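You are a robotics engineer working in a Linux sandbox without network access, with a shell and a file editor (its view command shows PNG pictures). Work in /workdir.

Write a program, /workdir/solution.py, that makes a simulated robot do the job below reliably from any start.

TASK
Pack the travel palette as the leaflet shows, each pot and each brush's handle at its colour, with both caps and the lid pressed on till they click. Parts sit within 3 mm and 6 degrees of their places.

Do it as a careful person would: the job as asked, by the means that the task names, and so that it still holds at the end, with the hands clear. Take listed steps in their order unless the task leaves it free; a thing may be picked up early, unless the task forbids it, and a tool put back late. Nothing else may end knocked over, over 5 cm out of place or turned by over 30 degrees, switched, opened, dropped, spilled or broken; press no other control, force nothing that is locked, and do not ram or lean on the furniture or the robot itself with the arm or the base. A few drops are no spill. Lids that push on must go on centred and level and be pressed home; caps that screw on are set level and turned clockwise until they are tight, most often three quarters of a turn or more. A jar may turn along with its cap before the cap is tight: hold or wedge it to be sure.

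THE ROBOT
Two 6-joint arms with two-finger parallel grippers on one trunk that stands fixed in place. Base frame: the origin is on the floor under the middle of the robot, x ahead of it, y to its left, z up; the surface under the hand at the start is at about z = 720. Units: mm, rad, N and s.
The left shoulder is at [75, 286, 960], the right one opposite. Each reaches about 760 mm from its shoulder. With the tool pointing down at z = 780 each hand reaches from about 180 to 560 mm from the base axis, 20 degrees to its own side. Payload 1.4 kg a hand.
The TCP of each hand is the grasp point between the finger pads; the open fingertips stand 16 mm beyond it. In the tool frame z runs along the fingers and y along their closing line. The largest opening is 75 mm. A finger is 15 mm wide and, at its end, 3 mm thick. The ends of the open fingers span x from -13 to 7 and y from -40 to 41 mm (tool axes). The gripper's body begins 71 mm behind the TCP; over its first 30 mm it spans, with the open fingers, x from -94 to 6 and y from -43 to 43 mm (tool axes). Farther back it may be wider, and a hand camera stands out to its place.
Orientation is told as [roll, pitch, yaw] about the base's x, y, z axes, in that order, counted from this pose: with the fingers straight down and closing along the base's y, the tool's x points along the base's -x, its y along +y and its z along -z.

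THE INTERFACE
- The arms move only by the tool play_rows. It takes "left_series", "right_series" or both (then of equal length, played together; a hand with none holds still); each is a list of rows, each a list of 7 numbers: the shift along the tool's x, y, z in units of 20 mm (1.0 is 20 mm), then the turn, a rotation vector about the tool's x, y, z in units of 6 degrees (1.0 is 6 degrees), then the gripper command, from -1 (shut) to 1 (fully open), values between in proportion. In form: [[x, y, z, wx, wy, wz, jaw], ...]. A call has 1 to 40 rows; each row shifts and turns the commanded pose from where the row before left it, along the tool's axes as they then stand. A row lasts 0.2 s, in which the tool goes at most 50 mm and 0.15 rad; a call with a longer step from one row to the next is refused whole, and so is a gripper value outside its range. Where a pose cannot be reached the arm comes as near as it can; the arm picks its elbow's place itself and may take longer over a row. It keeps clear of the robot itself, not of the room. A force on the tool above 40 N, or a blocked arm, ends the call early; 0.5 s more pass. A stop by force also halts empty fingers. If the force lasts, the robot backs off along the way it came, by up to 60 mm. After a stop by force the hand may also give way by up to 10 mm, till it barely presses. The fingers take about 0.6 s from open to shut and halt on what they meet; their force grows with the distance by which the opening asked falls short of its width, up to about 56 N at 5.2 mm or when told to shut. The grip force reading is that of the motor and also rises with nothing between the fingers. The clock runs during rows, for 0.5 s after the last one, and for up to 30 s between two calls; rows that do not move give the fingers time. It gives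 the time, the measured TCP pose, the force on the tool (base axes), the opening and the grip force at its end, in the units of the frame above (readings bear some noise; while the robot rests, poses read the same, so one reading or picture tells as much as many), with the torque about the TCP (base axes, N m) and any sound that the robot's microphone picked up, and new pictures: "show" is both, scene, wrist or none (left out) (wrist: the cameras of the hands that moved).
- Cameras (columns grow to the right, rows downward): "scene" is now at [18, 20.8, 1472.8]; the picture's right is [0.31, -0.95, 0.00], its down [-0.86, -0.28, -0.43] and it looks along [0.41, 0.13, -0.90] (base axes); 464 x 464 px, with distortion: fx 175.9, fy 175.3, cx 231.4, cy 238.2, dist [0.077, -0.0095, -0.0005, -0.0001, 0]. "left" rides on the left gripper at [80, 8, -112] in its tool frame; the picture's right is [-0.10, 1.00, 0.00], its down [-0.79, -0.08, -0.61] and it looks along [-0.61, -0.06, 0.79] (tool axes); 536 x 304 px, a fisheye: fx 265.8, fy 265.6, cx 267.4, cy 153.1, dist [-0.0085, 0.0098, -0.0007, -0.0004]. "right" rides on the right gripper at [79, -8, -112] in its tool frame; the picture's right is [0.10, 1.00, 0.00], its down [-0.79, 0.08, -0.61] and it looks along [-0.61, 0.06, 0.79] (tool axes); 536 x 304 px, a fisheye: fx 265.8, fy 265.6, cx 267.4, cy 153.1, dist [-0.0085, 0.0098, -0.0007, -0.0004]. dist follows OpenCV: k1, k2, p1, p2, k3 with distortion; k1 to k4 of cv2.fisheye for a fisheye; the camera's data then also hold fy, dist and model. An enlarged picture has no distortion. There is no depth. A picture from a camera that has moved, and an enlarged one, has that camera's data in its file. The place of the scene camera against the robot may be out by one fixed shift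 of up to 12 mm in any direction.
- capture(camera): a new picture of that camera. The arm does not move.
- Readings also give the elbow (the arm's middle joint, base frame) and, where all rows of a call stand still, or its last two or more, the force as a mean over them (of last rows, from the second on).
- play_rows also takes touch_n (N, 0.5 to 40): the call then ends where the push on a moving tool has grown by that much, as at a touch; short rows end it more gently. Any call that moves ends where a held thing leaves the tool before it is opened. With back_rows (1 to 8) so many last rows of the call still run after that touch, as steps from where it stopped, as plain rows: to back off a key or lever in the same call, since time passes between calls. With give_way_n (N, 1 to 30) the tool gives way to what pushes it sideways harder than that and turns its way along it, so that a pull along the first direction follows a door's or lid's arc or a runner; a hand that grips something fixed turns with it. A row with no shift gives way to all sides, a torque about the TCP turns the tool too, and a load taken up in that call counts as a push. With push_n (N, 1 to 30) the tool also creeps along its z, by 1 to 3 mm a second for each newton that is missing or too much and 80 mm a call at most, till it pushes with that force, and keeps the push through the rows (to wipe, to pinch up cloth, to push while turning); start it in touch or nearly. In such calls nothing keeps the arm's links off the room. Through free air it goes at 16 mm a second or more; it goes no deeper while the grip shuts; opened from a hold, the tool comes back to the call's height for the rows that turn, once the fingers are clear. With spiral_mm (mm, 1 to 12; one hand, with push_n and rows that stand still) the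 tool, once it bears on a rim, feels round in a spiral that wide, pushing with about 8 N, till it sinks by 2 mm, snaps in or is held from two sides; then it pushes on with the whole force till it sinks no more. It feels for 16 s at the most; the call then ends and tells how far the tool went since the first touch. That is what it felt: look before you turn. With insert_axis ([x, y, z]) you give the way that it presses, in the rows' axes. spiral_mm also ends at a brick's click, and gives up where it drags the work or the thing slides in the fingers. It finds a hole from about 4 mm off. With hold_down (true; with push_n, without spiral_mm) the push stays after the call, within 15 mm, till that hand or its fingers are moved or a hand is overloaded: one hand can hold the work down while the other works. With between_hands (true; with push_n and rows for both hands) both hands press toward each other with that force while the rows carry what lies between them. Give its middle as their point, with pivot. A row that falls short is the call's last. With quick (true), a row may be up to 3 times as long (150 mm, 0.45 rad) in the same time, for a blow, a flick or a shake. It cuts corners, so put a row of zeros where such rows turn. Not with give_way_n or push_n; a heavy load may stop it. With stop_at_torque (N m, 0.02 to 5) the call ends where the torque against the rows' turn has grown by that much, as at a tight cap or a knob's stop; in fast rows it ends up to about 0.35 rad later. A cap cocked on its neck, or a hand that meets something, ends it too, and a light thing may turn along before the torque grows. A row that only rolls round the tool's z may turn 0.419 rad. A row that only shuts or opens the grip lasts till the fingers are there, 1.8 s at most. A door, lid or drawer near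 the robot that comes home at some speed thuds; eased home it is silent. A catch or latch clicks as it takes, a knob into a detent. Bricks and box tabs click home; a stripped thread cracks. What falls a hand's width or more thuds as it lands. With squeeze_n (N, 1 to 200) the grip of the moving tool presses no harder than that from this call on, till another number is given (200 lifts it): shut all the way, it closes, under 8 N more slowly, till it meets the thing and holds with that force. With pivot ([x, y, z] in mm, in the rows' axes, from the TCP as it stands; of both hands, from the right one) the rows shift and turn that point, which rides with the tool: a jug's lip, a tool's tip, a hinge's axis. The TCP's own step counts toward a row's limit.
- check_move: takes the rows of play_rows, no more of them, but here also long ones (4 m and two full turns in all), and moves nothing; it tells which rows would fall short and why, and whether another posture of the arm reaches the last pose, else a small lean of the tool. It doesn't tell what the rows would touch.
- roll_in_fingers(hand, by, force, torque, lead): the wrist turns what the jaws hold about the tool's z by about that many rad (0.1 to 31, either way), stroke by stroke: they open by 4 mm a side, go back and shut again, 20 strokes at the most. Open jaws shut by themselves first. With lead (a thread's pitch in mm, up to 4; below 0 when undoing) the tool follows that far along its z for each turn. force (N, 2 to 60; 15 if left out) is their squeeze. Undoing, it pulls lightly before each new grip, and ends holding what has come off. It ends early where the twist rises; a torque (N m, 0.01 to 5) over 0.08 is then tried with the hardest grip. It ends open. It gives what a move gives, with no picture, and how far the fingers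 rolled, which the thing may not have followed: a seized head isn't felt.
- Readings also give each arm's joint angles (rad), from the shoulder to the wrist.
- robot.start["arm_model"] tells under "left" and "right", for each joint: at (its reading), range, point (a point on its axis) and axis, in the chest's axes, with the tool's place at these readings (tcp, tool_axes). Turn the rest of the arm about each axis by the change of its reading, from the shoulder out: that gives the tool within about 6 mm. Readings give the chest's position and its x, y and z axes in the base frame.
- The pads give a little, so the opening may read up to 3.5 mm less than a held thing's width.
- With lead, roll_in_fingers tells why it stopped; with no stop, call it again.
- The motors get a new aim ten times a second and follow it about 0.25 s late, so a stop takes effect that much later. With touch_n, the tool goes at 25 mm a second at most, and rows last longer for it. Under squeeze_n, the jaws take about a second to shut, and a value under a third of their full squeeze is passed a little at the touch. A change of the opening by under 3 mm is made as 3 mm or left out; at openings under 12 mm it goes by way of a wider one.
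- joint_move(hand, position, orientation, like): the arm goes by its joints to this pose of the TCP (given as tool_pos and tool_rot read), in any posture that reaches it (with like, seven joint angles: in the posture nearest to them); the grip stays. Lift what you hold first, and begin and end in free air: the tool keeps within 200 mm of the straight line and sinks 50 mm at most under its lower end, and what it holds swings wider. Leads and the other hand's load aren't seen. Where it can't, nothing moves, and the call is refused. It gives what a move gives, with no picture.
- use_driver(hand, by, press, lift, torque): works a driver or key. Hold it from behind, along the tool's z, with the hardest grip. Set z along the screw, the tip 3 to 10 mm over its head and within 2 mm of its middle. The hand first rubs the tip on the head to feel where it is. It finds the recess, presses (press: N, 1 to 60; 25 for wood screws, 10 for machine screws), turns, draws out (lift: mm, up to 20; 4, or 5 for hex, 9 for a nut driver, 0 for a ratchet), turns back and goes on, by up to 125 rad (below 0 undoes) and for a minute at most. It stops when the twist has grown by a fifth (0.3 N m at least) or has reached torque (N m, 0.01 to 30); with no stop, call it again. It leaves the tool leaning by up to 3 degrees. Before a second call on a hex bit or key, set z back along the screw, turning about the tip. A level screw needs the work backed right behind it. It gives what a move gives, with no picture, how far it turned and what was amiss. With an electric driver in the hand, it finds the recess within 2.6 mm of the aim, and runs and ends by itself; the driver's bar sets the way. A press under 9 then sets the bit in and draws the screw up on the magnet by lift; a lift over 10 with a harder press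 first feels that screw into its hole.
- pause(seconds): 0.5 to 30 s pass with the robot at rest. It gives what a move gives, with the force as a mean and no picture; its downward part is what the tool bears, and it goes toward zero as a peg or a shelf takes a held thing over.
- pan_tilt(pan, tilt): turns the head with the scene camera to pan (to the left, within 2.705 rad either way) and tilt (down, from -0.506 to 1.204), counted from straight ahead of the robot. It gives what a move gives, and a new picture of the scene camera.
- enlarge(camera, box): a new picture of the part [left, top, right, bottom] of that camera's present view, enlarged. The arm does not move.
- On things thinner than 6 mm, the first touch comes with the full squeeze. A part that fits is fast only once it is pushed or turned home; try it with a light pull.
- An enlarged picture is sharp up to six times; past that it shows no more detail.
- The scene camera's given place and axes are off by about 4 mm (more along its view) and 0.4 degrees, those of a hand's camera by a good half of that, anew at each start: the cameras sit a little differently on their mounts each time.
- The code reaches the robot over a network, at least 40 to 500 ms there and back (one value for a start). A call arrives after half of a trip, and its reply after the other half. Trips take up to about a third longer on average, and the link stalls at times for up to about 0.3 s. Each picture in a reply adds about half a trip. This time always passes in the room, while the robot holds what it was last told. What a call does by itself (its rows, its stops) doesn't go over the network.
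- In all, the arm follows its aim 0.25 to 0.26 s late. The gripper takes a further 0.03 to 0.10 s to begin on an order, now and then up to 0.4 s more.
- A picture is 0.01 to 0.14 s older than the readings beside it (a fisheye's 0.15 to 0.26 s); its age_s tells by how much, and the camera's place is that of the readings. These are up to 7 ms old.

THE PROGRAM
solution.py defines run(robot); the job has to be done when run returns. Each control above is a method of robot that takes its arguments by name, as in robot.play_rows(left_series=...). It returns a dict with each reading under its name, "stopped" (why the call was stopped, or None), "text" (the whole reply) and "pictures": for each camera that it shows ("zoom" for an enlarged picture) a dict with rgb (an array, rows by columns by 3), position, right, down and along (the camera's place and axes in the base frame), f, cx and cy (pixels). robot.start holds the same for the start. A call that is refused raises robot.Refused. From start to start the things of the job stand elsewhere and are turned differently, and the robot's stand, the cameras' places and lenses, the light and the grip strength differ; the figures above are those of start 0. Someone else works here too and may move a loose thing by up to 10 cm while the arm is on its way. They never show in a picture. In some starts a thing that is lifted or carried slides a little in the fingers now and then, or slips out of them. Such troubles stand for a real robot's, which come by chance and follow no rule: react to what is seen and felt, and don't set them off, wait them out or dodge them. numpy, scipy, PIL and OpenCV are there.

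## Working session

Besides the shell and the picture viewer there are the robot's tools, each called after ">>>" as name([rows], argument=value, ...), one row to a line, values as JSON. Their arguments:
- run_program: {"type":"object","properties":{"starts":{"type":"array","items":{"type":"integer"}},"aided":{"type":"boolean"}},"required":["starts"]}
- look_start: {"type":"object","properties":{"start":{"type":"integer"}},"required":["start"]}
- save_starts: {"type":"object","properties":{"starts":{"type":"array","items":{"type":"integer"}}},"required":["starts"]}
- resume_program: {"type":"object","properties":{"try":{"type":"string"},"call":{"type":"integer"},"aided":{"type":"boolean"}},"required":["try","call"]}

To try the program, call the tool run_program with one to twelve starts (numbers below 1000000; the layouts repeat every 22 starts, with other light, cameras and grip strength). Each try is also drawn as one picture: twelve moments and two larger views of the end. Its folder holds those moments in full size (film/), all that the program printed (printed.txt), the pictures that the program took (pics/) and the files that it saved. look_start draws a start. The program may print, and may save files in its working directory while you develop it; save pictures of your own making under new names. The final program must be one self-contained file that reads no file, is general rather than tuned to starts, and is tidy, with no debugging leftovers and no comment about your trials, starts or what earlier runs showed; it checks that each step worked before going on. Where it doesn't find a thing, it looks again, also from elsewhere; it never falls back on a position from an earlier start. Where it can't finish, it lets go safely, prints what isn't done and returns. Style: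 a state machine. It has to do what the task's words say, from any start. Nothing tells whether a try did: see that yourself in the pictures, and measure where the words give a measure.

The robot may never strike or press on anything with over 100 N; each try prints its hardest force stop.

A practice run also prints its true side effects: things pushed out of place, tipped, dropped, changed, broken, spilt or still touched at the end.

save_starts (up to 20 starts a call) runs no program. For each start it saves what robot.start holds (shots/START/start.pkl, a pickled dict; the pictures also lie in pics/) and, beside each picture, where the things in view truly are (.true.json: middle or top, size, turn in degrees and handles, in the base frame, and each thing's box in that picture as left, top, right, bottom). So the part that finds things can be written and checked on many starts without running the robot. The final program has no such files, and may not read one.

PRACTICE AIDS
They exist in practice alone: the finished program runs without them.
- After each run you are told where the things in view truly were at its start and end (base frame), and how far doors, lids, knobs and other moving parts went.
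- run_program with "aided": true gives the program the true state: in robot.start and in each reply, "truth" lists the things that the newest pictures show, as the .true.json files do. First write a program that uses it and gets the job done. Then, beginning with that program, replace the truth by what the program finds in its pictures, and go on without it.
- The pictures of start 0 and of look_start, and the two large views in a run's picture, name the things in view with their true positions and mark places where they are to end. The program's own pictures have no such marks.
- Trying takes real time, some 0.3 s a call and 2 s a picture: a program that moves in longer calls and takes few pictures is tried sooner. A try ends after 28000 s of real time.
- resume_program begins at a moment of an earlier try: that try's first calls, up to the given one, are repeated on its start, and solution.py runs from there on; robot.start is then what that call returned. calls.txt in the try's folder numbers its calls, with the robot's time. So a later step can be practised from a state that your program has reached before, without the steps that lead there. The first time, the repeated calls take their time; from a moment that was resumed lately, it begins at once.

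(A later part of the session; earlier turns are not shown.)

```bash
cd /workdir/dev; cat src/f_arm.py
```

```text
# ---------------------------------------------------------------- the arms

class Trouble(Exception):
    """A step didn't go as planned."""


# A finger in the tool's frame, from its tip back: z, far side x, thickness. Its near side is straight.
FINGER = np.array([(16, -5, 2.2), (12, -8, 2.6), (8, -11.9, 3.3), (4, -15.5, 4.0), (0, -18.7, 4.75),
                   (-6, -22.5, 5.8), (-12, -26.5, 6.8), (-25, -45, 12.15), (-40, -70, 18.6),
                   (-54, -94, 24.1), (-66, -94, 27)])
FINGER_NEAR, FULL_OPENING = 5.8, 75.0
GRIPPER_BODY = (-94, 7, -62, 62, -100, -60)
# Links' masses (kg) for the gravity term of the error model: upper arm, forearm, wrist, roll, gripper.
MASSES = (1.4, 1.0, 0.45, 0.4, 0.7)
# The joints' stiffness (N mm / rad), and by how much each trails its command for friction.
STIFFNESS = np.array([80e3, 80e3, 80e3, 10e3, 10e3, 10e3])
FRICTION = np.array([1.2, 5.5, 1.5, 2.2, 1.8, 1.5]) * 1e-3
# The shelf that the arms stand on, and balls (x, y, z, radius) about the hand that must keep off it.
SHELF = np.array([-100, 163, -435, 435, 829, 855])
HAND_BALLS = np.array([(0, 0, 0, 38), (80, 8, -112, 20), (80, -8, -112, 20), (-40, 0, -130, 50), (0, 0, -170, 50)]
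                      + [(x, y, -85, 34) for x in (0, -60) for y in (45, -45)])
CLEARANCE = 22.0
# Parts of a hand camera's picture: beyond the fingers, under the camera, and all that is in front.
BEYOND, BENEATH, WIDE = (124, 0, 412, 180), (124, 124, 412, 304), (100, 20, 436, 200)


def finger_slices(opening, side):
    return np.array([[(x, side * (opening / 2 + y), z) for x in (far, FINGER_NEAR) for y in (0, thick)]
                     for z, far, thick in FINGER])


def finger_outline(opening):
    """The fingers' edges as their own camera sees them against the background."""
    edges = []
    for side in (1, -1):
        slices = finger_slices(opening, side)
        edges += [segment(a, b, 3) for a, b in zip(slices[1:9, 3], slices[2:10, 3])]
        edges += [segment(a, b, 3) for a, b in zip(slices[2:6, 0], slices[3:7, 0])]
    points, tangents = joined(edges)
    return lambda pose, eye: (pose(points), tangents @ pose.R.T)


def apply(matrices, vectors):
    return np.einsum("...ij,...j->...i", matrices, vectors)


def skew(v):
    return np.cross(np.eye(3), v[..., None, :])


class Linkage:
    """An arm's nominal kinematics, for many postures at once."""
    JOINTS = [0, 1, 3, 4, 5, 6]

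    def __init__(self, start, hand):
        model, chest = start["arm_model"][hand], np.array(start["chest position"])
        self.at, self.limits, points, axes = (np.array(model[key])[self.JOINTS] for key in ("at", "range", "point", "axis"))
        self.points, self.axes = points + chest, unit(axes)
        u, _, v = np.linalg.svd(np.array(model["tool_axes"]).T)
        self.tool = Pose(np.array(model["tcp"]) + chest, u @ v)

    def chain(self, q):
        """The tool's positions and rotations, and the joints' points and axes."""
        R, shift, points, axes = np.tile(np.eye(3), (len(q), 1, 1)), np.zeros((len(q), 3)), [], []
        for point, axis, angle in zip(self.points, self.axes, (q - self.at).T):
            points.append(R @ point + shift)
            axes.append(R @ axis)
            cross, angle = skew(axis), angle[:, None, None]
            R = R @ (np.eye(3) + np.sin(angle) * cross + (1 - np.cos(angle)) * (cross @ cross))
            shift = points[-1] - R @ point
        return R @ self.tool.p + shift, R @ self.tool.R, np.stack(points, 1), np.stack(axes, 1)

    def pose(self, q):
        p, R, _, _ = self.chain(q[None])
        return Pose(p[0], R[0])

    def shelf_room(self, q):
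        p, R, _, _ = self.chain(q)
        centres = p[:, None] + HAND_BALLS[:, :3] @ R.transpose(0, 2, 1)
        outside = np.maximum(SHELF[0::2] - centres, centres - SHELF[1::2]).clip(0)
        return (norm(outside, axis=2) - HAND_BALLS[:, 3]).min(1)

    def slack(self, q):
        """How far each posture is from a joint's end, a stretched elbow or a shoulder that leans back."""
        return np.c_[q - self.limits[:, 0], self.limits[:, 1] - q, q[:, 2] - 0.33, q[:, 1] + 0.33].min(1)

    @staticmethod
    def jacobian(p, points, axes):
        return np.concatenate([np.cross(axes, p[:, None] - points), axes], 2).transpose(0, 2, 1)

    def first_guess(self, p, R):
        def heading(v):
            return np.arctan2(v[..., 1], v[..., 0])
        q = np.tile([0, 0.7, 1.3, 1.3, self.at[4], 0], (len(p), 1))
        swung = heading(p - 200 * R[:, :, 2] - self.points[0]) - heading(self.points[3] - self.points[0])
        q[:, 0] = self.at[0] + swung * np.sign(self.axes[0, 2])
        rolled = heading(R[:, :, 1]) - heading(self.tool.R[:, 1]) - swung
        q[:, 5] = self.at[5] + rolled * np.sign(self.axes[5, 2])
        q[:, [0, 5]] = (q[:, [0, 5]] + np.pi) % (2 * np.pi) - np.pi
        return q

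    def solve(self, p, R, q=None, rounds=12):
        """Joint angles for tool poses, and by how much they miss."""
        q = self.first_guess(p, R) if q is None else q
        weight = np.r_[1, 1, 1, 200, 200, 200]
        for _ in range(rounds):
            reached, rotation, points, axes = self.chain(q)
            miss = np.c_[p - reached, turn_of(R @ rotation.transpose(0, 2, 1))] * weight
            if np.abs(miss).max() < 0.02:
                break
            J = self.jacobian(reached, points, axes) * weight[:, None]
            Jt = J.transpose(0, 2, 1)
            step = np.linalg.solve(Jt @ J + 30 * np.eye(6), Jt @ miss[..., None])[..., 0]
            q = np.clip(q + step / np.maximum(1, np.abs(step).max(1, keepdims=True) / 0.4), *self.limits.T)
        return q, norm(miss, axis=1)

    def error_terms(self, q, lash):
        """How the tool's true pose differs from its reading for one unit of each error of the arm."""
        p, R, points, axes = self.chain(q)
        J = self.jacobian(p, points, axes)
        centres = np.stack([points[:, 1:3].mean(1), points[:, 2:4].mean(1), points[:, 4], points[:, 5],
                            p - R @ [40, 0, 90]], 1)
        moments = np.cross(centres[:, None] - points[:, :, None], -9.81e-3 * Z) * np.triu(np.ones((6, 5)), -1)[..., None]
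        load = np.einsum("njmk,m,njk->nj", moments, MASSES, axes)[:, None]
        rigid = np.zeros((len(q), 6, 11))
        rigid[:, :, :6] = np.eye(6)
        rigid[:, :3, 3:6] = -skew(p - points[:, 0])
        rigid[:, 3:, 6:9] = R
        rigid[:, :3, 9:] = unit(np.diff(points[:, 1:4], axis=1)).transpose(0, 2, 1)
        return np.concatenate([J, J, J * load, J * np.tanh(load / 0.05), J * lash, rigid], 2)


# Deviations of those errors: passing ones, joint offsets, sag, play under load, play on reversal,
# the base's shift and tilt, the camera's turn on its mount, and the links' lengths.
PASSING = np.array([0.0025, 0.002, 0.003, 0.003, 0.002, 0.005])
ERROR_SPREAD = np.r_[PASSING, [0.035] * 6, 0, 0.003, 0.006, 0.02, 0.02, 0, 0, 0, 0, 0.01, 0.003, 0,
                     0.003, 0.0015, 0.0015, 0.0015, 0.002, 0.005, [7] * 3, [0.008] * 3, [0.004] * 3, 2, 2]


class Arm:
    """Moves one arm to true poses in the world, by way of a learnt model of its errors."""

    def __init__(self, robot, hand):
        self.robot, self.hand = robot, hand
        self.side = 1 if hand == "left" else -1
        self.links = Linkage(robot.start, hand)
        self.errors, self.doubt = np.zeros(len(ERROR_SPREAD)), np.diag(ERROR_SPREAD ** 2)
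        self.q, self.lash = self.links.at, np.zeros(6)
        self.read(robot.start)
        self.wish, self.drag, self.command, self.jaw = self.q, np.zeros(6), self.reading, 1.0
        self.mount = self.given_mount = self.reading.inv @ camera_pose(robot.start["pictures"][hand])
        self.balance, self.calibrated = np.ones(3), False
        self.least_opening, self.clicked = None, False

    # ---- where the tool is

    def read(self, reply):
        self.opening, self.push = reply[self.hand + "_opening"], reply[self.hand + "_contact_force"][2]
        self.take_joints(np.array(reply[self.hand + "_joint angles"])[Linkage.JOINTS])

    def take_joints(self, q):
        keep = np.ones(len(self.errors))
        keep[:6] = np.exp(-(np.abs(q - self.q) + 0.3 * norm(q - self.q) + 0.002) / 0.15)
        self.errors = self.errors * keep
        self.doubt *= np.outer(keep, keep)
        self.doubt[:6, :6] += np.diag(PASSING ** 2 * (1 - keep[:6] ** 2))
        self.lash, self.q = self.lash_at(q), q
        self.reading, self.terms = self.links.pose(q), self.links.error_terms(q[None], self.lash)[0]

    def lash_at(self, q):
        return np.clip(self.lash + (q - self.q) / 0.006, -1, 1)

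    @property
    def tool(self):
        return self.reading.nudged(self.terms @ self.errors)

    @property
    def camera(self):
        return self.tool @ self.mount

    def learn(self, seen, true, information, leeway):
        """Updates the error model: a thing was seen at one pose and is, within a leeway, at another."""
        weight = np.linalg.solve(np.eye(6) + information @ np.diag(np.square(leeway)), information)
        lever = np.eye(6)
        lever[:3, 3:] = -skew(seen.p - self.tool.p)
        H, in_hand, before = lever @ self.terms, self.tool.inv @ seen, self.errors
        gain = self.doubt @ H.T @ np.linalg.solve(np.eye(6) + weight @ H @ self.doubt @ H.T, weight)
        for _ in range(3):
            self.errors = before + gain @ ((true - self.tool @ in_hand) + H @ (self.errors - before))
        self.doubt = self.doubt - gain @ H @ self.doubt
        self.doubt = (self.doubt + self.doubt.T) / 2

    def lasting_errors(self, q):
        return self.links.error_terms(q, np.zeros(6))[:, :, 6:] @ self.errors[6:]

    def postures(self, p, R):
        """Joint angles that truly bring the tool to these poses, and whether the arm can take them."""
        q, _ = self.links.solve(p, R, rounds=7)
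        error = self.lasting_errors(q)
        q, miss = self.links.solve(p - error[:, :3], turn(-error[:, 3:]) @ R, q, rounds=7)
        return q, (miss < 1) & (self.links.slack(q) > 0.03) & (self.links.shelf_room(q) > 6)

    def posture_near(self, pose):
        """Joint angles for a pose or, if need be, for one that is farther in or out or more upright."""
        outward = unit((pose.p - self.links.points[0]) * [1, 1, 0])
        righting = turn_of(swing(pose.axis, 0.2 * outward - Z))
        changes = itertools.product(range(-120, 121, 5), (0, 0.1, 0.25, 0.5, 1))
        shifts, shares = np.array(sorted(changes, key=lambda change: abs(change[0]) + 150 * change[1])).T
        q, possible = self.postures(pose.p + np.outer(shifts, outward), turn(np.outer(shares, righting)) @ pose.R)
        if not possible.any():
            raise Trouble("the %s arm can't get there" % self.hand)
        return q[possible.argmax()]

    def joints_for(self, pose):
        """What the joints will read when the tool is truly at a pose nearby."""
        q = self.q
        for _ in range(4):
            errors = self.errors.copy()
            errors[:6] *= np.exp(-np.abs(q - self.q) / 0.15)
            reading = pose.nudged(-self.links.error_terms(q[None], self.lash_at(q))[0] @ errors)
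            q = (q + 3 * self.links.solve(reading.p[None], reading.R[None], q[None])[0][0]) / 4
        return q

    # ---- moving

    def play(self, wishes, **options):
        """Plays one row for each set of joint angles, leading each joint by its friction."""
        rows, before = [], (self.wish, self.drag, self.command)
        for wish in wishes:
            self.drag = np.clip(self.drag + (wish - self.wish) / 0.0015, -1, 1)
            command = self.links.pose(wish + self.drag * FRICTION)
            step, self.wish, self.command = self.command.inv @ command, wish, command
            rows.append([float(v) for v in (*step.p / 20, *turn_of(step.R) / (6 * DEG), self.jaw)])
        try:
            reply = self.robot.play_rows(**{self.hand + "_series": rows}, **options)
        except self.robot.Refused as refusal:
            self.wish, self.drag, self.command = before
            raise Trouble("a move of the %s arm was refused: %s" % (self.hand, refusal))
        self.read(reply)
        self.clicked |= any(word in str(reply.get("heard")) for word in ("snap", "click"))
        fault = reply["stopped"] or next((line for line in reply["text"].splitlines() if "out of reach" in line), None)
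        if fault:
            self.wish, self.drag, self.command = self.q, np.zeros(6), self.reading
        if self.least_opening and self.opening < self.least_opening:
            self.least_opening = None
            raise Trouble("the part slipped out of the %s hand" % self.hand)
        if fault:
            raise Trouble("the %s arm was held up: %s" % (self.hand, fault))

    def follow(self, *legs):
        """Commands legs (joint angles, mm a row) that are straight in the joints, with a rest after each."""
        wishes, last = [], self.wish
        for wish, pace in legs:
            wish = np.clip(wish, self.links.limits[:, 0] + 0.02, self.links.limits[:, 1] - 0.02)
            p, R, _, _ = self.links.chain(np.linspace(last, wish, 9))
            turns = norm(turn_of(R[1:] @ R[:-1].transpose(0, 2, 1)), axis=1)
            count = max(8 * norm(np.diff(p, axis=0), axis=1).max() / pace, 8 * turns.max() / 0.11,
                        np.abs(wish - last).max() / 0.13)
            wishes += [*np.linspace(last, wish, int(count) + 2)[1:], wish]
            last = wish
        for first in range(0, len(wishes), 40):
            self.play(wishes[first:first + 40])

    def travel(self, pose, ground, load=np.zeros((0, 3)), height=0.0):
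        """Rises over all that is in the way, goes across and comes down at a pose; load is in the tool's frame."""
        start, points = self.tool, np.vstack([self.outline(FULL_OPENING), load])
        for _ in range(10):
            ends = [self.posture_near(end.shifted(Z * max(height - end.p[2], 0))) for end in (start, pose)]
            q = np.linspace(*ends, 50)
            (p, R, _, _), error = self.links.chain(q), self.lasting_errors(q)
            p, R = p + error[:, :3], turn(error[:, 3:]) @ R
            swept = p[:, None] + points @ R.transpose(0, 2, 1)
            lack = (ground.under(swept, 15) - swept[..., 2]).max(1) + CLEARANCE
            lack = np.maximum(lack, 15 * (self.links.shelf_room(q) < 5))
            if lack.max() < 1:
                break
            height = max(height, p[lack.argmax(), 2]) + lack.max() + 1
        else:
            raise Trouble("the %s arm has no free way" % self.hand)
        legs = [(ends[1], 35)] + [(self.posture_near(pose), 18)] * bool(height > pose.p[2])
        if height > start.p[2]:
            legs[:0] = [(self.joints_for(start.shifted(Z * min(height - start.p[2], 20))), 12), (ends[0], 20)]
        self.follow(*legs)

    def step(self, pose, pace=6):
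        """Goes to a true pose nearby, making up for what the joints have fallen short so far."""
        self.follow((self.joints_for(pose) + np.clip(self.wish - self.q, -0.015, 0.015), pace))

    def settle(self, pose, tolerance, tries=3):
        for _ in range(tries):
            self.step(pose)
            miss = pose - self.tool
            if norm(miss[:2]) < tolerance and abs(miss[2]) < 2 and norm(miss[3:]) < 0.012 * tolerance:
                break

    def lower(self, height):
        """Lowers the tool straight down till it is at a height or bears on something; gives the gap that is left."""
        start, lead, free_push, sunk = self.tool, self.wish - self.q, max(self.push, 0), 0.0
        while self.tool.p[2] - height > 0.7:
            sunk += min(self.tool.p[2] - height, 3.5)
            self.follow((self.joints_for(start.shifted(-Z * sunk)) + lead, 4))
            if sunk - (start.p[2] - self.tool.p[2]) > 6 or self.push > free_push + 4.5:
                break
        return self.tool.p[2] - height

    def press(self):
        """Pushes straight down ever harder till something clicks; tells whether it did."""
        for force in (10, 16, 22, 28, 33):
            if not self.clicked:
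                p, _, points, axes = self.links.chain(self.q[None])
                self.follow((self.q - self.links.jacobian(p, points, axes)[0, 2] * force / STIFFNESS, 7))
        return self.clicked

    def relax(self):
        """Takes the push off the tool without moving it."""
        for _ in range(3):
            if np.abs(self.wish - self.q).max() > 0.004:
                self.follow((self.q, 15))

    def set_opening(self, opening, **options):
        self.jaw, self.least_opening = float(np.clip(2 * opening / FULL_OPENING - 1, -1, 1)), None
        self.play([self.wish] * 2, **options)

    # ---- seeing

    def look(self, box):
        """A view from the hand's camera, with the hand itself masked."""
        picture = self.robot.enlarge(camera=self.hand, box=list(box))["pictures"]["zoom"]
        reading = camera_pose(picture) @ self.given_mount.inv
        self.take_joints(self.links.solve(reading.p[None], reading.R[None], self.q[None])[0][0])
        view = View(picture, self.camera, self.balance)
        view.cover(view.free, self.tool(corners_of(GRIPPER_BODY)), 6)
        for side in (1, -1):
            slices = self.tool(finger_slices(self.opening, side))
            for pair in zip(slices, slices[1:]):
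                view.cover(view.free, np.vstack(pair), 5 if self.calibrated else 14)
        return view

    def find_fingers(self, view):
        """Corrects the camera's place on its mount by where the open fingers show in a view."""
        outline, everywhere = finger_outline(self.opening), np.ones_like(view.free)
        start = slide_edges(view, outline, self.tool, 20, everywhere)
        fit = fit_edges(view, outline, start, spread(3, 0.002), (6, 4, 2, 2), everywhere, self.tool)
        shift = self.tool.inv(fit.pose.p)
        if fit.support < 0.75 or norm(shift) > 16:
            return False
        self.mount = self.mount.shifted(-shift)
        view.pose = self.camera
        return True

    def outline(self, opening):
        """Points of the hand that may touch something, in the tool's frame."""
        points = []
        for side in (1, -1):
            slices = finger_slices(opening, side)
            share = np.linspace(0, len(slices) - 1, 17)
            points += [np.stack([np.interp(share, np.arange(len(slices)), slices[:, corner, k]) for k in range(3)], 1)
                       for corner in range(4)]
        points.append(joined(rectangle(*GRIPPER_BODY[:4], GRIPPER_BODY[5], 5))[0])
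        points.append(self.mount(corners_of((-17, 17, -17, 17, -24, 4))))
        return np.vstack(points)
```

```bash
cd /workdir/dev; cat src/g_plan.py
```

```text
# ---------------------------------------------------------------- planning

WIDTH = {"pot": 34.3, "cap": 34.6, "brush": 9.2, "lid": 13.3}
SQUEEZE = {"pot": 25, "cap": 25, "brush": 20, "lid": 45}
PLACING_LEAN = {"pot": 28 * DEG, "cap": 18 * DEG, "brush": 30 * DEG, "lid": 15 * DEG}
STEP_COST, NO_WAY, HOVER = 3.0, 1e3, 45.0


def opening_to_take(part):
    return WIDTH[part.kind] + (15 if part.kind != "lid" else 26)


def opening_to_leave(part):
    return WIDTH[part.kind] + (7 if part.kind != "brush" else 5)


def grips(part, raised):
    """Poses of the tool in the part's frame; a brush that is raised on ribs can be taken deeper."""
    def grip(R, point, depth):
        return Pose(point - R[:, 2] * depth, R)

    def over(tip_z, pitch, depth):
        """Takes an upright thing about its axis, the lowest of the fingertips at tip_z."""
        lift = (16 - depth) * np.cos(pitch) + 5.5 * abs(np.sin(pitch))
        return grip(tool_axes(0, pitch), Z * (tip_z + lift), depth)
    pitches = np.radians(np.arange(-30, 53, 5))
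    if part.kind == "cap":
        return [over(2.5 - CAP_HALF, pitch * DEG, 11) for pitch in range(-65, 61, 5)]
    if part.kind == "lid":
        return [over(2.5 - HANDLE_HALF[2], pitch, 9) for pitch in pitches]
    if part.kind == "brush":
        depth = 11 if raised else 14
        return [grip(swing(X, Z) @ tool_axes(yaw, pitch), Z * station, depth)
                for yaw in (0, np.pi) for pitch in pitches for station in (-20, -5)]
    upright = [over(15.5 - POT_HALF, pitch, 4 if pitch < 38 * DEG else 8) for pitch in pitches]
    return upright + [grip(tool_axes(0, side * pitch * DEG), Z * 3, 7) for side in (1, -1) for pitch in range(55, 141, 5)]


def alike(part, pose):
    """All poses that put the part in the same place."""
    if part.kind == "brush":
        return [pose]
    if part.kind == "lid":
        return [pose, pose @ Pose(R=turn(Z * np.pi))]
    if abs(pose.axis[2]) < 0.5:
        across = unit(np.cross(Z, pose.axis))
        return [Pose(pose.p, np.c_[np.cross(y, pose.axis), y, pose.axis]) for y in (across, -across)]
    return [Pose(pose.p, swing(Z, pose.axis) @ turn(Z * spin)) for spin in np.radians(np.arange(0, 360, 12))]


def aligned(part, pose, like):
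    """Of the poses that put the part in the same place, the one that is turned most like another."""
    if part.kind == "lid":
        return min(alike(part, pose), key=lambda other: norm((other - like)[3:]))
    return Pose(pose.p, swing(like.axis, pose.axis) @ like.R)


def between_pads(part, pose):
    """A part's pose in the tool's frame once the closing pads have centred and squared it."""
    if part.kind == "lid":
        across = pose.R[:, 1] * np.sign(pose.R[1, 1])
    else:
        across = unit(Y - pose.axis * pose.axis[1])
    return Pose(pose.p * [1, 0, 1], swing(across, Y) @ pose.R)


@dataclass
class Move:
    """One pick and place: the part's poses before and after, and the tool's pose in the part's frame."""
    arm: Arm
    grip: Pose
    source: Pose
    place: Pose
    final: bool


class Planner:
    """Finds the cheapest chain of moves that takes a part to its place."""

    def __init__(self, arms, ground, part, shunned):
        self.arms, self.ground, self.part, self.shunned = arms, ground, part, shunned
        self.grips = grips(part, part.pose.p[2] - ground.under(part.pose([0, 0, -12]), 10) > 9)

    def costs(self, arm, p, R, opening):
        """What it costs to have the tool at these poses: for reach, lean and want of room."""
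        cost = np.full(len(p), NO_WAY)
        index = np.flatnonzero((R[:, 2, 2] < -0.62) & (norm((p - 240 * R[:, :, 2] - arm.links.points[0])[:, :2], axis=1) < 590))
        points = p[index, None] + arm.outline(opening) @ R[index].transpose(0, 2, 1)
        room = {margin: (points[..., 2] - self.ground.under(points, margin)).min(1) for margin in (1, 3, 6, 10)}
        crowding = 2.5 * (room[3] < 1) + 0.8 * (room[6] < 1) + 0.3 * (room[10] < 1)
        index, crowding = index[room[1] > 0.5], crowding[room[1] > 0.5]
        if len(index):
            p, R = p[index], R[index]
            q, possible = arm.postures(p + HOVER * Z, R)
            low = arm.links.solve(p - arm.lasting_errors(q)[:, :3], arm.links.chain(q)[1], q, rounds=3)[0]
            shelf = np.minimum(arm.links.shelf_room(q), arm.links.shelf_room(low))
            slack = np.minimum(arm.links.slack(q), arm.links.slack(low))
            lean = np.arccos(np.clip(-R[:, 2, 2], -1, 1))
            total = (crowding + (lean / (28 * DEG)) ** 2 + 0.3 * (R[:, 2, 0] > 0.05) + 0.25 * q[:, 5] ** 2
                     + 8 * np.clip(0.8 - q[:, 2], 0, 1) ** 2 + 12 * np.clip(0.3 - slack, 0, 1) ** 2
                     + 3 * np.clip(1 - shelf / 35, 0, 1))
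            for other, pose in self.shunned:
                similar = (norm(p - pose.p, axis=1) < 25) & (np.sum(R * pose.R, axis=(1, 2)) > 2.9)
                total += 4 * (similar & (other is arm))
            cost[index] = np.where(possible & (slack > 0.05) & (shelf > 8), total, NO_WAY)
        return cost

    def table(self, arm, poses, opening, extra=0.0):
        """For each grip, the cheapest of these poses of the part: costs and poses."""
        R, p = np.array([pose.R for pose in poses])[:, None], np.array([pose.p for pose in poses])[:, None]
        tool_p = p + apply(R, np.array([grip.p for grip in self.grips]))
        tool_R = R @ np.array([grip.R for grip in self.grips])
        cost = self.costs(arm, tool_p.reshape(-1, 3), tool_R.reshape(-1, 3, 3), opening).reshape(len(poses), -1)
        cost += np.reshape(extra, (-1, 1))
        return cost.min(0), [poses[i] for i in cost.argmin(0)]

    def spots(self, count):
        """Free, flat spots on the board that are near to both arms."""
        grid = np.array(list(itertools.product(np.arange(-139, 140, 20), np.arange(-410, 200, 10), [0])), float)
        points = self.ground.board(grid)
        points = points[self.ground.under(points, 24) < BOARD_Z + 1]
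        reach = np.max([norm((points - arm.links.points[0])[:, :2], axis=1) for arm in self.arms], axis=0)
        chosen = []
        for point in points[np.argsort(reach + 60 * (self.ground.under(points, 55) > BOARD_Z + LIP + 2))]:
            if len(chosen) < count and all(norm(point - other) > 45 for other in chosen):
                chosen.append(point)
        return chosen

    def set_on(self, spot, R):
        return Pose(spot - Z * (self.part.shape.hull @ R[2]).min(), R)

    def stations(self, count):
        """Resting places on the way: the poses there, and (pose, cost) for each way to set the part down."""
        stations, toppled = [], self.part.pose.axis[2] < 0.5
        for spot in self.spots(count):
            upright = alike(self.part, self.set_on(spot, np.eye(3)))
            leans = (0, -8, 8, -16, 16) if toppled else (0, -12, 12, -24, 24) if leaning(self.part.pose) else (0,)
            stations.append((upright, [(self.set_on(spot, pose.R @ turn(Y * lean * DEG)), (lean / 10) ** 2)
                                       for pose in upright for lean in leans]))
            for heading in np.radians(np.arange(0, 360, 30)) if toppled else ():
                lying = alike(self.part, self.set_on(spot, turn(Z * heading) @ swing(Z, X)))
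                leans = (0,) if self.part.pose.axis[2] > -0.5 else (0, -10, 10)
                stations.append((lying, [(self.set_on(spot, pose.R @ turn(Y * lean * DEG)), (lean / 10) ** 2)
                                         for pose in lying for lean in leans]))
        return stations

    def first_move(self, goal, spots=0):
        """The first move of the cheapest chain by way of so many spots, and the chain's cost."""
        part = self.part
        goals = alike(part, goal)
        if part.kind == "brush":
            goals = [aligned(part, goal, part.pose)]
        stations = [(alike(part, part.pose), []), *self.stations(spots), ([], [(pose, 0) for pose in goals])]
        steepness = np.array([angle_between((goals[0] @ grip).axis, -Z) for grip in self.grips]) / PLACING_LEAN[part.kind]
        best, first = np.full((len(stations),) * 2, NO_WAY), {}
        for arm in self.arms:
            leave = {i: self.table(arm, poses, opening_to_take(part)) for i, (poses, _) in enumerate(stations) if poses}
            arrive = {j: self.table(arm, [way[0] for way in ways], opening_to_leave(part), [way[1] for way in ways])
                      for j, (_, ways) in enumerate(stations) if ways}
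            for i, j in itertools.product(leave, arrive):
                final = j == len(stations) - 1
                total = leave[i][0] + arrive[j][0] + STEP_COST + final * np.minimum(steepness, 3) ** 4
                k = total.argmin()
                if total[k] < best[i, j]:
                    best[i, j] = total[k]
                    first[i, j] = Move(arm, self.grips[k], leave[i][1][k], arrive[j][1][k], final)
        rest = np.r_[np.full(len(stations) - 1, NO_WAY), 0]
        for _ in range(4):
            rest = np.minimum(rest, (best + rest).min(1))
        j = 1 + (best[0] + rest)[1:].argmin()
        return (first[0, j], rest[0]) if rest[0] < NO_WAY else (None, NO_WAY)

    def plan(self, goal):
        move, cost = self.first_move(goal)
        for spots in () if self.part.slim else (2, 6):
            if cost > 2 * STEP_COST + (0.5 if spots == 2 else 14):
                move, cost = self.first_move(goal, spots)
        return move
```

```bash
cd /workdir/dev; cat src/h_task.py
```

```text
# ---------------------------------------------------------------- the head

class Head:
    """The scene camera; the tray tells by how much its given pose is off."""

    def __init__(self, robot):
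        self.robot, self.correction, self.balance, self.wide = robot, Pose(), np.ones(3), None

    def face(self, point):
        pan = float(np.arctan2(point[1] - 60, point[0]))
        self.wide = self.robot.pan_tilt(pan=pan, tilt=1.0)["pictures"]["scene"]

    def look(self, frame, area):
        """An enlarged view of an area (x0, x1, y0, y1) in a frame, with the robot's shelf masked."""
        wide = self.wide
        local = (self.correction @ camera_pose(wide)).inv(frame(corners_of((*area, 0, 10))))
        matrix = np.array([[wide["f"], 0, wide["cx"]], [0, wide["fy"], wide["cy"]], [0, 0, 1]])
        pixels = cv2.projectPoints(local, np.zeros(3), np.zeros(3), matrix, np.array(wide["dist"]))[0][:, 0]
        box = np.clip(np.r_[pixels.min(0), pixels.max(0)], 0, len(wide["rgb"]) - 1)
        picture = self.robot.enlarge(camera="scene", box=[int(v) for v in box])["pictures"]["zoom"]
        view = View(picture, self.correction @ camera_pose(picture), self.balance)
        view.cover(view.free, self.correction(corners_of(SHELF)))
        return view


# ---------------------------------------------------------------- the job

TRAY_AREA = (-170, 170, -190, 190)
SURVEY_AREAS = (TRAY_AREA, (-200, 240, -470, -170), (-170, 170, 170, 480))
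TRAY_TURNS = np.radians(np.arange(-12, 13, 3))
STOWED = {"aside": (300, 440, 930, 30 * DEG), "parked": (30, 590, 950, 90 * DEG)}
FOUND = 1.05
# How far above its place a part is still clear of what takes it, and how far above it may come to bear.
ENTRY = {"pot": DECK - WELL_FLOOR, "cap": 8.0, "brush": RIB_TOP - NOTCH + 2, "lid": LIP - LEDGE}
BEARING = {"pot": 4.0, "cap": 5.5, "brush": 3.5, "lid": 5.5}
# Where a part is aimed, from its place, each time that it doesn't go in.
NUDGES = np.array([(0, 0, 0), (0, 0, 0), (1.5, 0, 0), (-1.5, 0, 0), (0, 1.5, 0), (0, -1.5, 0)])
MOST_ATTEMPTS, MOST_TROUBLES = 14, 20


class Packer:
    """The state machine: each state is a method that gives the next one."""

    def __init__(self, robot):
        self.robot, self.head, self.parts = robot, Head(robot), leaflet_parts()
        self.arms = [Arm(robot, "left"), Arm(robot, "right")]
        self.stowed = {arm: None for arm in self.arms}
        self.ground = Ground(Pose(), np.full(Ground.SIZE, BOARD_Z + 80, np.float32))
        self.board = self.tray = self.arm = self.part = self.move = self.held = None
        self.shunned, self.audited, self.troubles, self.misses = [], False, 0, 0

    def run(self):
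        state = self.find_tray
        while state and self.troubles < MOST_TROUBLES + 4:
            try:
                state = state()
            except (Trouble, self.robot.Refused, np.linalg.LinAlgError, cv2.error) as trouble:
                print("Trouble in %s: %s" % (state.__name__, trouble))
                self.troubles += 1
                state = self.recover
        undone = [part.name for part in self.parts if not part.packed]
        print("Not done: " + ", ".join(undone) if undone else "The palette is packed.")

    # ---- the world

    def others(self, part):
        return [other for other in self.parts if other is not part and other.pose is not None]

    def pot_under(self, cap):
        return next(part for part in self.parts if part.kind == "pot" and part.paint == cap.paint)

    def set_tray(self, pose):
        """Takes note of where the tray stands; what is packed goes with it."""
        tray = Pose([*pose.p[:2], BOARD_Z], swing(pose.axis, Z) @ pose.R)
        for part in self.parts:
            if part.packed:
                part.pose = tray @ self.tray.inv @ part.pose
        self.board, self.tray = self.board or tray, tray
        self.ground = Ground.bare(self.board, tray)

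    def goal(self, part):
        """A part's place in the world; a cap's is on its pot, which has some play in its well."""
        goal = self.tray @ part.goal
        if part.kind == "cap":
            play = (self.pot_under(part).pose.p - goal.p) * [1, 1, 0]
            goal = goal.shifted(play / max(norm(play), 1))
        return goal

    def support(self, part):
        """What a part may rest on."""
        return self.ground.with_parts([other for other in self.others(part) if other.packed])

    def seated(self, part, pose):
        """The nearest pose in which a part rests level on something, or None."""
        goal = self.goal(part) if part.kind != "cap" or self.pot_under(part).packed else None
        if goal and norm((pose.p - goal.p) * [1, 1, 2]) < 8 and not leaning(pose):
            if part.snaps and not part.clicked:
                return None
            return Pose([*pose.p[:2], goal.p[2]], swing(pose.axis, goal.axis if not part.slim else pose.axis) @ pose.R)
        return self.support(part).seated(part, pose)

    def in_place(self, part):
        miss = part.pose - aligned(part, self.goal(part), part.pose)
        limit = 5 if part.clicked else 1.8 if part.kind == "brush" and part.attempts < 3 else 2.8
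        return part.clicked == part.snaps and norm(miss[:3]) < limit and norm(miss[3:]) < 5 * DEG

    def aim(self):
        """The tool's pose that puts the held part at its place."""
        move, part = self.move, self.part
        place = aligned(part, self.goal(part), move.place).shifted(NUDGES[self.misses]) if move.final else move.place
        return aligned(part, place, place @ move.grip @ self.held) @ self.held.inv

    # ---- moving about

    def travel(self, pose):
        self.stowed[self.arm] = None
        if self.held is None:
            self.arm.travel(pose, self.ground.with_parts(self.others(None)))
        else:
            load = self.held(np.vstack([self.part.shape.skin, *self.part.shape.solids]))
            self.arm.travel(pose, self.ground.with_parts(self.others(self.part)), load)

    def stow(self, arm, where):
        """Takes an arm to the side ("aside") or out of the head's sight ("parked")."""
        if self.stowed[arm] not in (where, "parked"):
            x, y, z, yaw = STOWED[where]
            pose = Pose([x, arm.side * y, z], tool_axes(arm.side * yaw, 0))
            arm.travel(pose, self.ground.with_parts(self.others(None)), height=860)
            self.stowed[arm] = where

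    def call_on(self, arm):
        """Makes room for an arm, which is to work next."""
        self.arm = arm
        self.stow(next(other for other in self.arms if other is not arm), "aside")

    def viewpoint(self, point, height, turned=0.0, least_pitch=0.0):
        """A pose at a height over the board from which the hand's camera sees a point, or None."""
        arm, poses = self.arm, []
        offset = point - arm.links.points[0]
        for extra, pitch in itertools.product((0, 45, -45, 90, -90), np.arange(least_pitch, 50 * DEG, 5 * DEG)):
            R = tool_axes(np.arctan2(offset[1], offset[0]) + turned + extra * DEG, pitch)
            eye, ray = R @ arm.mount.p, R @ [-0.48, 0, 0.88]
            poses.append(Pose(point - eye - ray * (point[2] - eye[2] - BOARD_Z - height) / ray[2], R))
        q, possible = arm.postures(np.array([pose.p for pose in poses]), np.array([pose.R for pose in poses]))
        possible &= (q[:, 2] > 0.6) & (arm.links.shelf_room(q) > 30)
        return poses[possible.argmax()] if possible.any() else None

    # ---- looking

    def unhidden(self, view, part):
        """The mask of a view without the parts that may hide this one (or the tray, for None)."""
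        free = view.free.copy()
        for other in self.others(part):
            if part is None or view.depth(other.pose.p) < view.depth(part.pose.p) - 8:
                view.cover(free, other.pose(other.shape.hull), 4)
        return free

    def sight_tray(self, view, doubtful=False):
        """Finds the tray in a view, where it is expected or within a hand's width of that."""
        free = self.unhidden(view, None)
        if view.shows(TRAY_MARKS(self.tray, view.pose.p)[0], free).sum() < 50:
            return None
        near = slide_edges(view, TRAY_MARKS, self.tray, 14, free)
        fit = Fit(near) if doubtful else fit_tray(view, near, spread(10, 0.04), free)
        if fit.support < 0.7:
            rough = search_tray(view, self.tray, 110, TRAY_TURNS)
            if rough:
                fit = max(fit, fit_tray(view, rough, spread(30, 0.1), free, 8), key=lambda fit: fit.support)
        return fit if fit.support > 0.55 and fit.matched > 60 else None

    def anchor(self, view):
        """Learns the arm's errors from the tray, if a view shows enough of it."""
        arm = self.arm
        fit = self.sight_tray(view, not arm.calibrated)
        if fit is None:
            return False
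        if not arm.calibrated:
            gains = white_balance(view, fit.pose)
            arm.balance = arm.balance if gains is None else gains
        elif norm((fit.pose.p - self.tray.p)[:2]) > 20:
            if fit.support < 0.75:
                return False
            self.set_tray(fit.pose)
        arm.learn(fit.pose, self.tray, fit.information, np.r_[[0.2] * 3, [0.001] * 3])
        view.pose = arm.camera
        return True

    def sight_near(self, view, part, slack):
        """Finds a part within some mm of its last known pose; in deep shadow its edges alone tell."""
        free = self.unhidden(view, part)
        reach = int(np.clip(slack * view.f / view.depth(part.pose.p), 3, 24))
        starts = part.pose, slide_edges(view, part.shape.edges, part.pose, reach, free)
        fits = [fit_part(view, part, start, spread(4, [0.05, 0.05, 0.1]), free) for start in starts]
        if part.slim:
            poses = [part.pose.nudged(np.r_[0, 0, 0, Z * angle * DEG]) for angle in (0, -2, 2, -5, 5)]
        else:
            poses = [part.pose] + [Pose(part.pose.p, R) for R in stances(part)] * (slack > 10)
        fits += best_stances(view, part, poses, self.support(part), free, slack)
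        fits = [fit for fit in fits if fit.score > FOUND or (fit.support > 0.55 and fit.score > 0.6)]
        return max(fits, key=lambda fit: fit.score + fit.support, default=None)

    def sight(self, view, part, slack):
        """Finds a part near its last known pose or, failing that, anywhere in a view."""
        fit = part.pose and self.sight_near(view, part, slack)
        if fit:
            return fit
        twins = [other for other in self.others(part) if other.paint == part.paint and other.slim == part.slim]
        return next((fit for fit in search_part(view, part, self.support(part), view.free) if fit.score > FOUND
                     and all(norm(fit.pose.p - twin.pose.p) > 22 for twin in twins if not twin.lost)), None)

    def track(self, slack, box=None):
        """Measures the part while it isn't held, and learns from the tray and from what the part rests on."""
        arm, part = self.arm, self.part
        view = arm.look(box or (BENEATH if part.slim else BEYOND))
        self.anchor(view)
        fit = self.sight(view, part, slack)
        part.lost = fit is None
        if part.lost:
            return False
        known, part.pose = part.pose, fit.pose
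        free = self.unhidden(view, part)
        fit = fit_part(view, part, fit.pose, spread(10, 0.1), free)
        in_hand, rest = arm.tool.inv @ fit.pose, self.seated(part, fit.pose)
        if rest:
            stayed = known is not None and norm(rest.p - known.p) < 12 and not part.slim
            across, tilt = 3 if stayed else 300, 0.05 if part.kind == "lid" else 0.015
            arm.learn(fit.pose, Pose([*(known if stayed else rest).p[:2], rest.p[2]], rest.R), fit.information,
                      np.array([across, across, 1, tilt, tilt, 3]))
            view.pose = arm.camera
        part.pose = arm.tool @ in_hand
        rest = self.seated(part, part.pose)
        if rest:
            level = fit_part(view, part, rest, spread([3, 3, 0.1], [0.002, 0.002, 0.1]), free)
            part.pose = level.pose if level.support > fit.support - 0.15 else part.pose
        return True

    def inspect(self):
        """Measures the held part, which may have slid in the fingers, and the tray."""
        arm, part = self.arm, self.part
        boxes = (BENEATH, BEYOND) if part.slim else (BEYOND, BENEATH)
        view, fits = arm.look(boxes[0]), []
        expected, axes = arm.tool @ self.held, np.kron(np.eye(2), arm.tool.R)
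        poses = [expected.nudged(np.r_[0, 0, 0, arm.tool.R[:, 1] * angle * DEG]) for angle in (0, -8, 8)]
        slid = [pose for _, pose in match_colours(view, part, poses, 10, view.free)[:2]]
        roll = 0.001 if part.kind == "lid" else 0.01
        for starts, give in (([expected], (1, 0.3, 1, roll, 0.01, roll)), ([expected, *slid], (4, 0.3, 4, roll, 0.12, roll))):
            prior = axes @ np.diag(np.power(give, -2.0)) @ axes.T
            fits.append(max((fit_part(view, part, start, prior, view.free, expected) for start in starts),
                            key=lambda fit: fit.score + fit.support))
        fit = fits[int(fits[1].support > fits[0].support + 0.05)]
        if fit.support > 0.5:
            self.held = arm.tool.inv @ fit.pose
        part.pose = arm.tool @ self.held
        anchored = self.anchor(view) or (self.move.final and self.anchor(arm.look(boxes[1])))
        part.pose = arm.tool @ self.held
        return anchored

    def misfit(self):
        """How far sideways any point of the held part is from where it is aimed."""
        points = self.held(self.part.shape.skin)
        return norm((self.aim()(points) - self.arm.tool(points))[:, :2], axis=1).max()

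    # ---- the states

    def find_tray(self):
        """Finds the tray with the head's camera, which fixes the world's frame."""
        for arm in self.arms:
            self.stow(arm, "parked")
        for y in (180, -120, 480):
            guess = Pose([440, y, BOARD_Z])
            self.head.face(guess.p)
            rough = search_tray(self.head.look(guess, (-230, 230, -280, 280)), guess, 200, TRAY_TURNS)
            if rough is None:
                continue
            self.head.face(rough.p)
            view = self.head.look(rough, TRAY_AREA)
            rough = search_tray(view, rough, 30, TRAY_TURNS) or rough
            fit = fit_tray(view, rough, spread(30, [0.02, 0.02, 0.1]), reach=3)
            if fit.support > 0.7:
                self.set_tray(fit.pose)
                self.head.correction, self.head.balance = self.tray @ fit.pose.inv, white_balance(view, fit.pose)
                return self.survey
        raise Trouble("the tray isn't in sight")

    def survey(self):
        """Checks with the head's camera that what is packed is still there, and finds all that isn't."""
        for arm in self.arms:
            self.stow(arm, "parked")
        views = [self.head.look(self.board, area) for area in SURVEY_AREAS]
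        fit = self.sight_tray(views[0])
        if fit and norm((fit.pose.p - self.tray.p)[:2]) > 2:
            self.set_tray(fit.pose)
        covered = [self.pot_under(part) for part in self.parts if part.kind == "cap" and part.clicked]
        for part in self.parts:
            if part.packed and part not in covered and not self.parts[-1].packed:
                fit = self.sight_near(views[0], part, 5)
                part.packed = fit is not None and norm((fit.pose.p - part.pose.p)[:2]) < 4
        for view, part in itertools.product(views, self.parts):
            part.lost = not part.packed
            if part.packed:
                view.cover(view.free, part.pose(part.shape.hull), 2)
        sightings = [(part, fit) for part in self.parts if part.lost for view in views
                     for fit in search_part(view, part, self.support(part), view.free) if fit.score > FOUND]
        for part, fit in sorted(sightings, key=lambda sighting: -sighting[1].score):
            taken = any(other.slim == part.slim and norm(other.pose.p - fit.pose.p) < (9 if part.slim else 22)
                        for other in self.parts if not other.lost and not other.packed)
            if part.lost and not taken:
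                part.pose, part.lost = self.seated(part, fit.pose) or fit.pose, False
        return self.choose

    def choose(self):
        """Plans the next move of the first part that isn't packed."""
        self.move, self.part = None, next((part for part in self.parts if not part.packed), None)
        part = self.part
        if part is None or part.attempts >= MOST_ATTEMPTS:
            return self.finish
        if part.kind == "lid" and not self.audited:
            self.audited = True
            return self.survey
        if part.lost:
            return self.seek
        self.move = Planner(self.arms, self.ground.with_parts(self.others(part)), part, self.shunned).plan(self.goal(part))
        if self.move is None:
            part.attempts += 1
            return self.seek
        self.call_on(self.move.arm)
        return self.approach if self.arm.calibrated else self.calibrate

    def calibrate(self):
        """Learns an arm's errors from several views of the tray."""
        arm, fingers, anchors = self.arm, False, 0
        arm.set_opening(FULL_OPENING)
        for y, height, turned, pitch in ((0, 140, 0, 0), (-50, 110, 30, 0), (50, 110, -30, 0), (0, 90, 0, 25)):
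            pose = self.viewpoint(self.tray([0, y + 20 + 50 * min(arm.side, 0), DECK]), height, turned * DEG, pitch * DEG)
            if pose:
                self.travel(pose)
                view = arm.look(WIDE)
                fingers = fingers or arm.find_fingers(view)
                anchors += self.anchor(view)
        if not fingers or anchors < 2:
            raise Trouble("the %s hand couldn't find its bearings" % arm.hand)
        arm.calibrated = True
        return self.choose

    def seek(self):
        """Looks for the part with the hands' cameras, where it last was and then ever farther off."""
        part = self.part
        points = [self.board([x, y, 10]) for x in (-170, 0, 170) for y in range(-420, 421, 120)]
        last = points[1] if part.pose is None else part.pose.p
        for point in sorted(points + [last], key=lambda point: norm(point - last)):
            self.call_on(self.arms[int(point[1] < 0)])
            if not self.arm.calibrated:
                return self.calibrate
            pose = self.viewpoint(point, 110)
            if pose:
                self.arm.jaw = 1.0
                self.travel(pose)
                if self.track(22, WIDE):
                    part.packed = self.in_place(part)
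                    return self.choose
        part.attempts += MOST_ATTEMPTS // 2
        raise Trouble("the %s isn't in sight" % part.name)

    def approach(self):
        """Brings the open fingers over the part and finds it from there."""
        move, arm, part = self.move, self.arm, self.part
        part.attempts += 1
        arm.jaw = 2 * opening_to_take(part) / FULL_OPENING - 1
        self.travel((move.source @ move.grip).shifted(Z * HOVER))
        if not self.track(22):
            raise Trouble("the %s isn't where it was" % part.name)
        part.packed, source = self.in_place(part), aligned(part, part.pose, move.source)
        change, move.source = source - move.source, source
        return self.choose if part.packed or norm(change[:3]) > 10 or norm(change[3:]) > 0.2 else self.grasp

    def grasp(self):
        move, arm, part = self.move, self.arm, self.part
        arm.step((move.source @ move.grip).shifted(Z * (HOVER - 10)), 10)
        arm.step((move.source @ move.grip).shifted(Z * 11), 10)
        if not self.track(6) or norm(part.pose.p - move.source.p) > 8:
            raise Trouble("the %s isn't between the fingers" % part.name)
        move.source = aligned(part, part.pose, move.source)
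        arm.settle((move.source @ move.grip).shifted(Z * 5), 1.0)
        if arm.lower((move.source @ move.grip).p[2]) > 3:
            raise Trouble("the fingers met something by the %s" % part.name)
        arm.set_opening(0, squeeze_n=SQUEEZE[part.kind])
        if not -5 < arm.opening - WIDTH[part.kind] < 2.5:
            raise Trouble("the fingers didn't close on the %s" % part.name)
        self.held, arm.least_opening = between_pads(part, arm.tool.inv @ move.source), 0.6 * arm.opening
        self.misses = 0
        return self.carry

    def carry(self):
        self.travel(self.aim().shifted(Z * (ENTRY[self.part.kind] + 22)))
        self.inspect()
        if self.misfit() > 15:
            self.travel(self.aim().shifted(Z * (ENTRY[self.part.kind] + 22)))
            self.inspect()
        return self.insert if self.move.final else self.set_down

    def set_down(self):
        """Sets the part down at a resting place."""
        self.arm.step(self.aim().shifted(Z * 16))
        self.arm.settle(self.aim().shifted(Z * 8), 2)
        self.arm.lower(self.aim().p[2] - 8)
        return self.release

    def insert(self):
        """Lines the part up just over its place, and lowers it in."""
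        arm, part, entry = self.arm, self.part, ENTRY[self.part.kind]
        arm.step(self.aim().shifted(Z * (entry + 12)))
        for _ in range(4):
            arm.settle(self.aim().shifted(Z * (entry + 4)), 0.7)
            if self.inspect() and self.misfit() < 1.2:
                break
        else:
            arm.settle(self.aim().shifted(Z * (entry + 3)), 0.7)
        arm.clicked = False
        if arm.lower(self.aim().p[2] - 2) - 2 > BEARING[part.kind]:
            return self.lift_again
        return self.press if part.snaps else self.release

    def press(self):
        self.part.clicked = self.arm.press() or self.part.clicked
        self.arm.relax()
        return self.release if self.part.clicked else self.lift_again

    def lift_again(self):
        """Takes the part off a place that it didn't go into, for another go."""
        self.arm.relax()
        self.arm.step(self.arm.tool.shifted(Z * (ENTRY[self.part.kind] + 14)))
        if self.misses + 1 == len(NUDGES):
            raise Trouble("the %s doesn't go into its place" % self.part.name)
        self.misses += 1
        self.inspect()
        return self.insert

    def release(self):
        arm, part = self.arm, self.part
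        arm.relax()
        part.pose, self.held = self.aim() @ self.held, None
        arm.set_opening(opening_to_leave(part))
        there = arm.tool
        arm.step(there.shifted(Z * 12))
        arm.step(there.shifted(Z * 34), 10)
        return self.verify

    def verify(self):
        part = self.part
        if not self.track(8 if self.move.final else 22):
            raise Trouble("the %s isn't where it was put" % part.name)
        part.packed = self.in_place(part)
        return self.choose

    def recover(self):
        """Takes a held part back to where it was, or else lets go of it gently, and takes stock."""
        arm, move, holding = self.arm, self.move, self.arm and self.arm.least_opening
        if move and (holding or self.held is None and not self.part.lost):
            self.shunned.append((arm, (move.place if holding else move.source) @ move.grip))
        if holding and move.place is not move.source:
            arm.relax()
            self.move, self.misses = Move(arm, move.grip, move.source, move.source, False), 0
            return self.carry
        if self.held is not None:
            self.part.pose, self.held = arm.tool @ self.held, None
        self.move = None
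        if move:
            arm.least_opening = None
            if holding:
                arm.lower(TABLE_Z)
            arm.relax()
            arm.set_opening(max(arm.opening, opening_to_leave(self.part)))
            arm.step(arm.tool.shifted(Z * 30))
        if self.troubles >= MOST_TROUBLES:
            return self.finish
        return self.survey if self.tray else self.find_tray

    def finish(self):
        for arm in self.arms:
            self.stow(arm, "parked")


def run(robot):
    Packer(robot).run()
```

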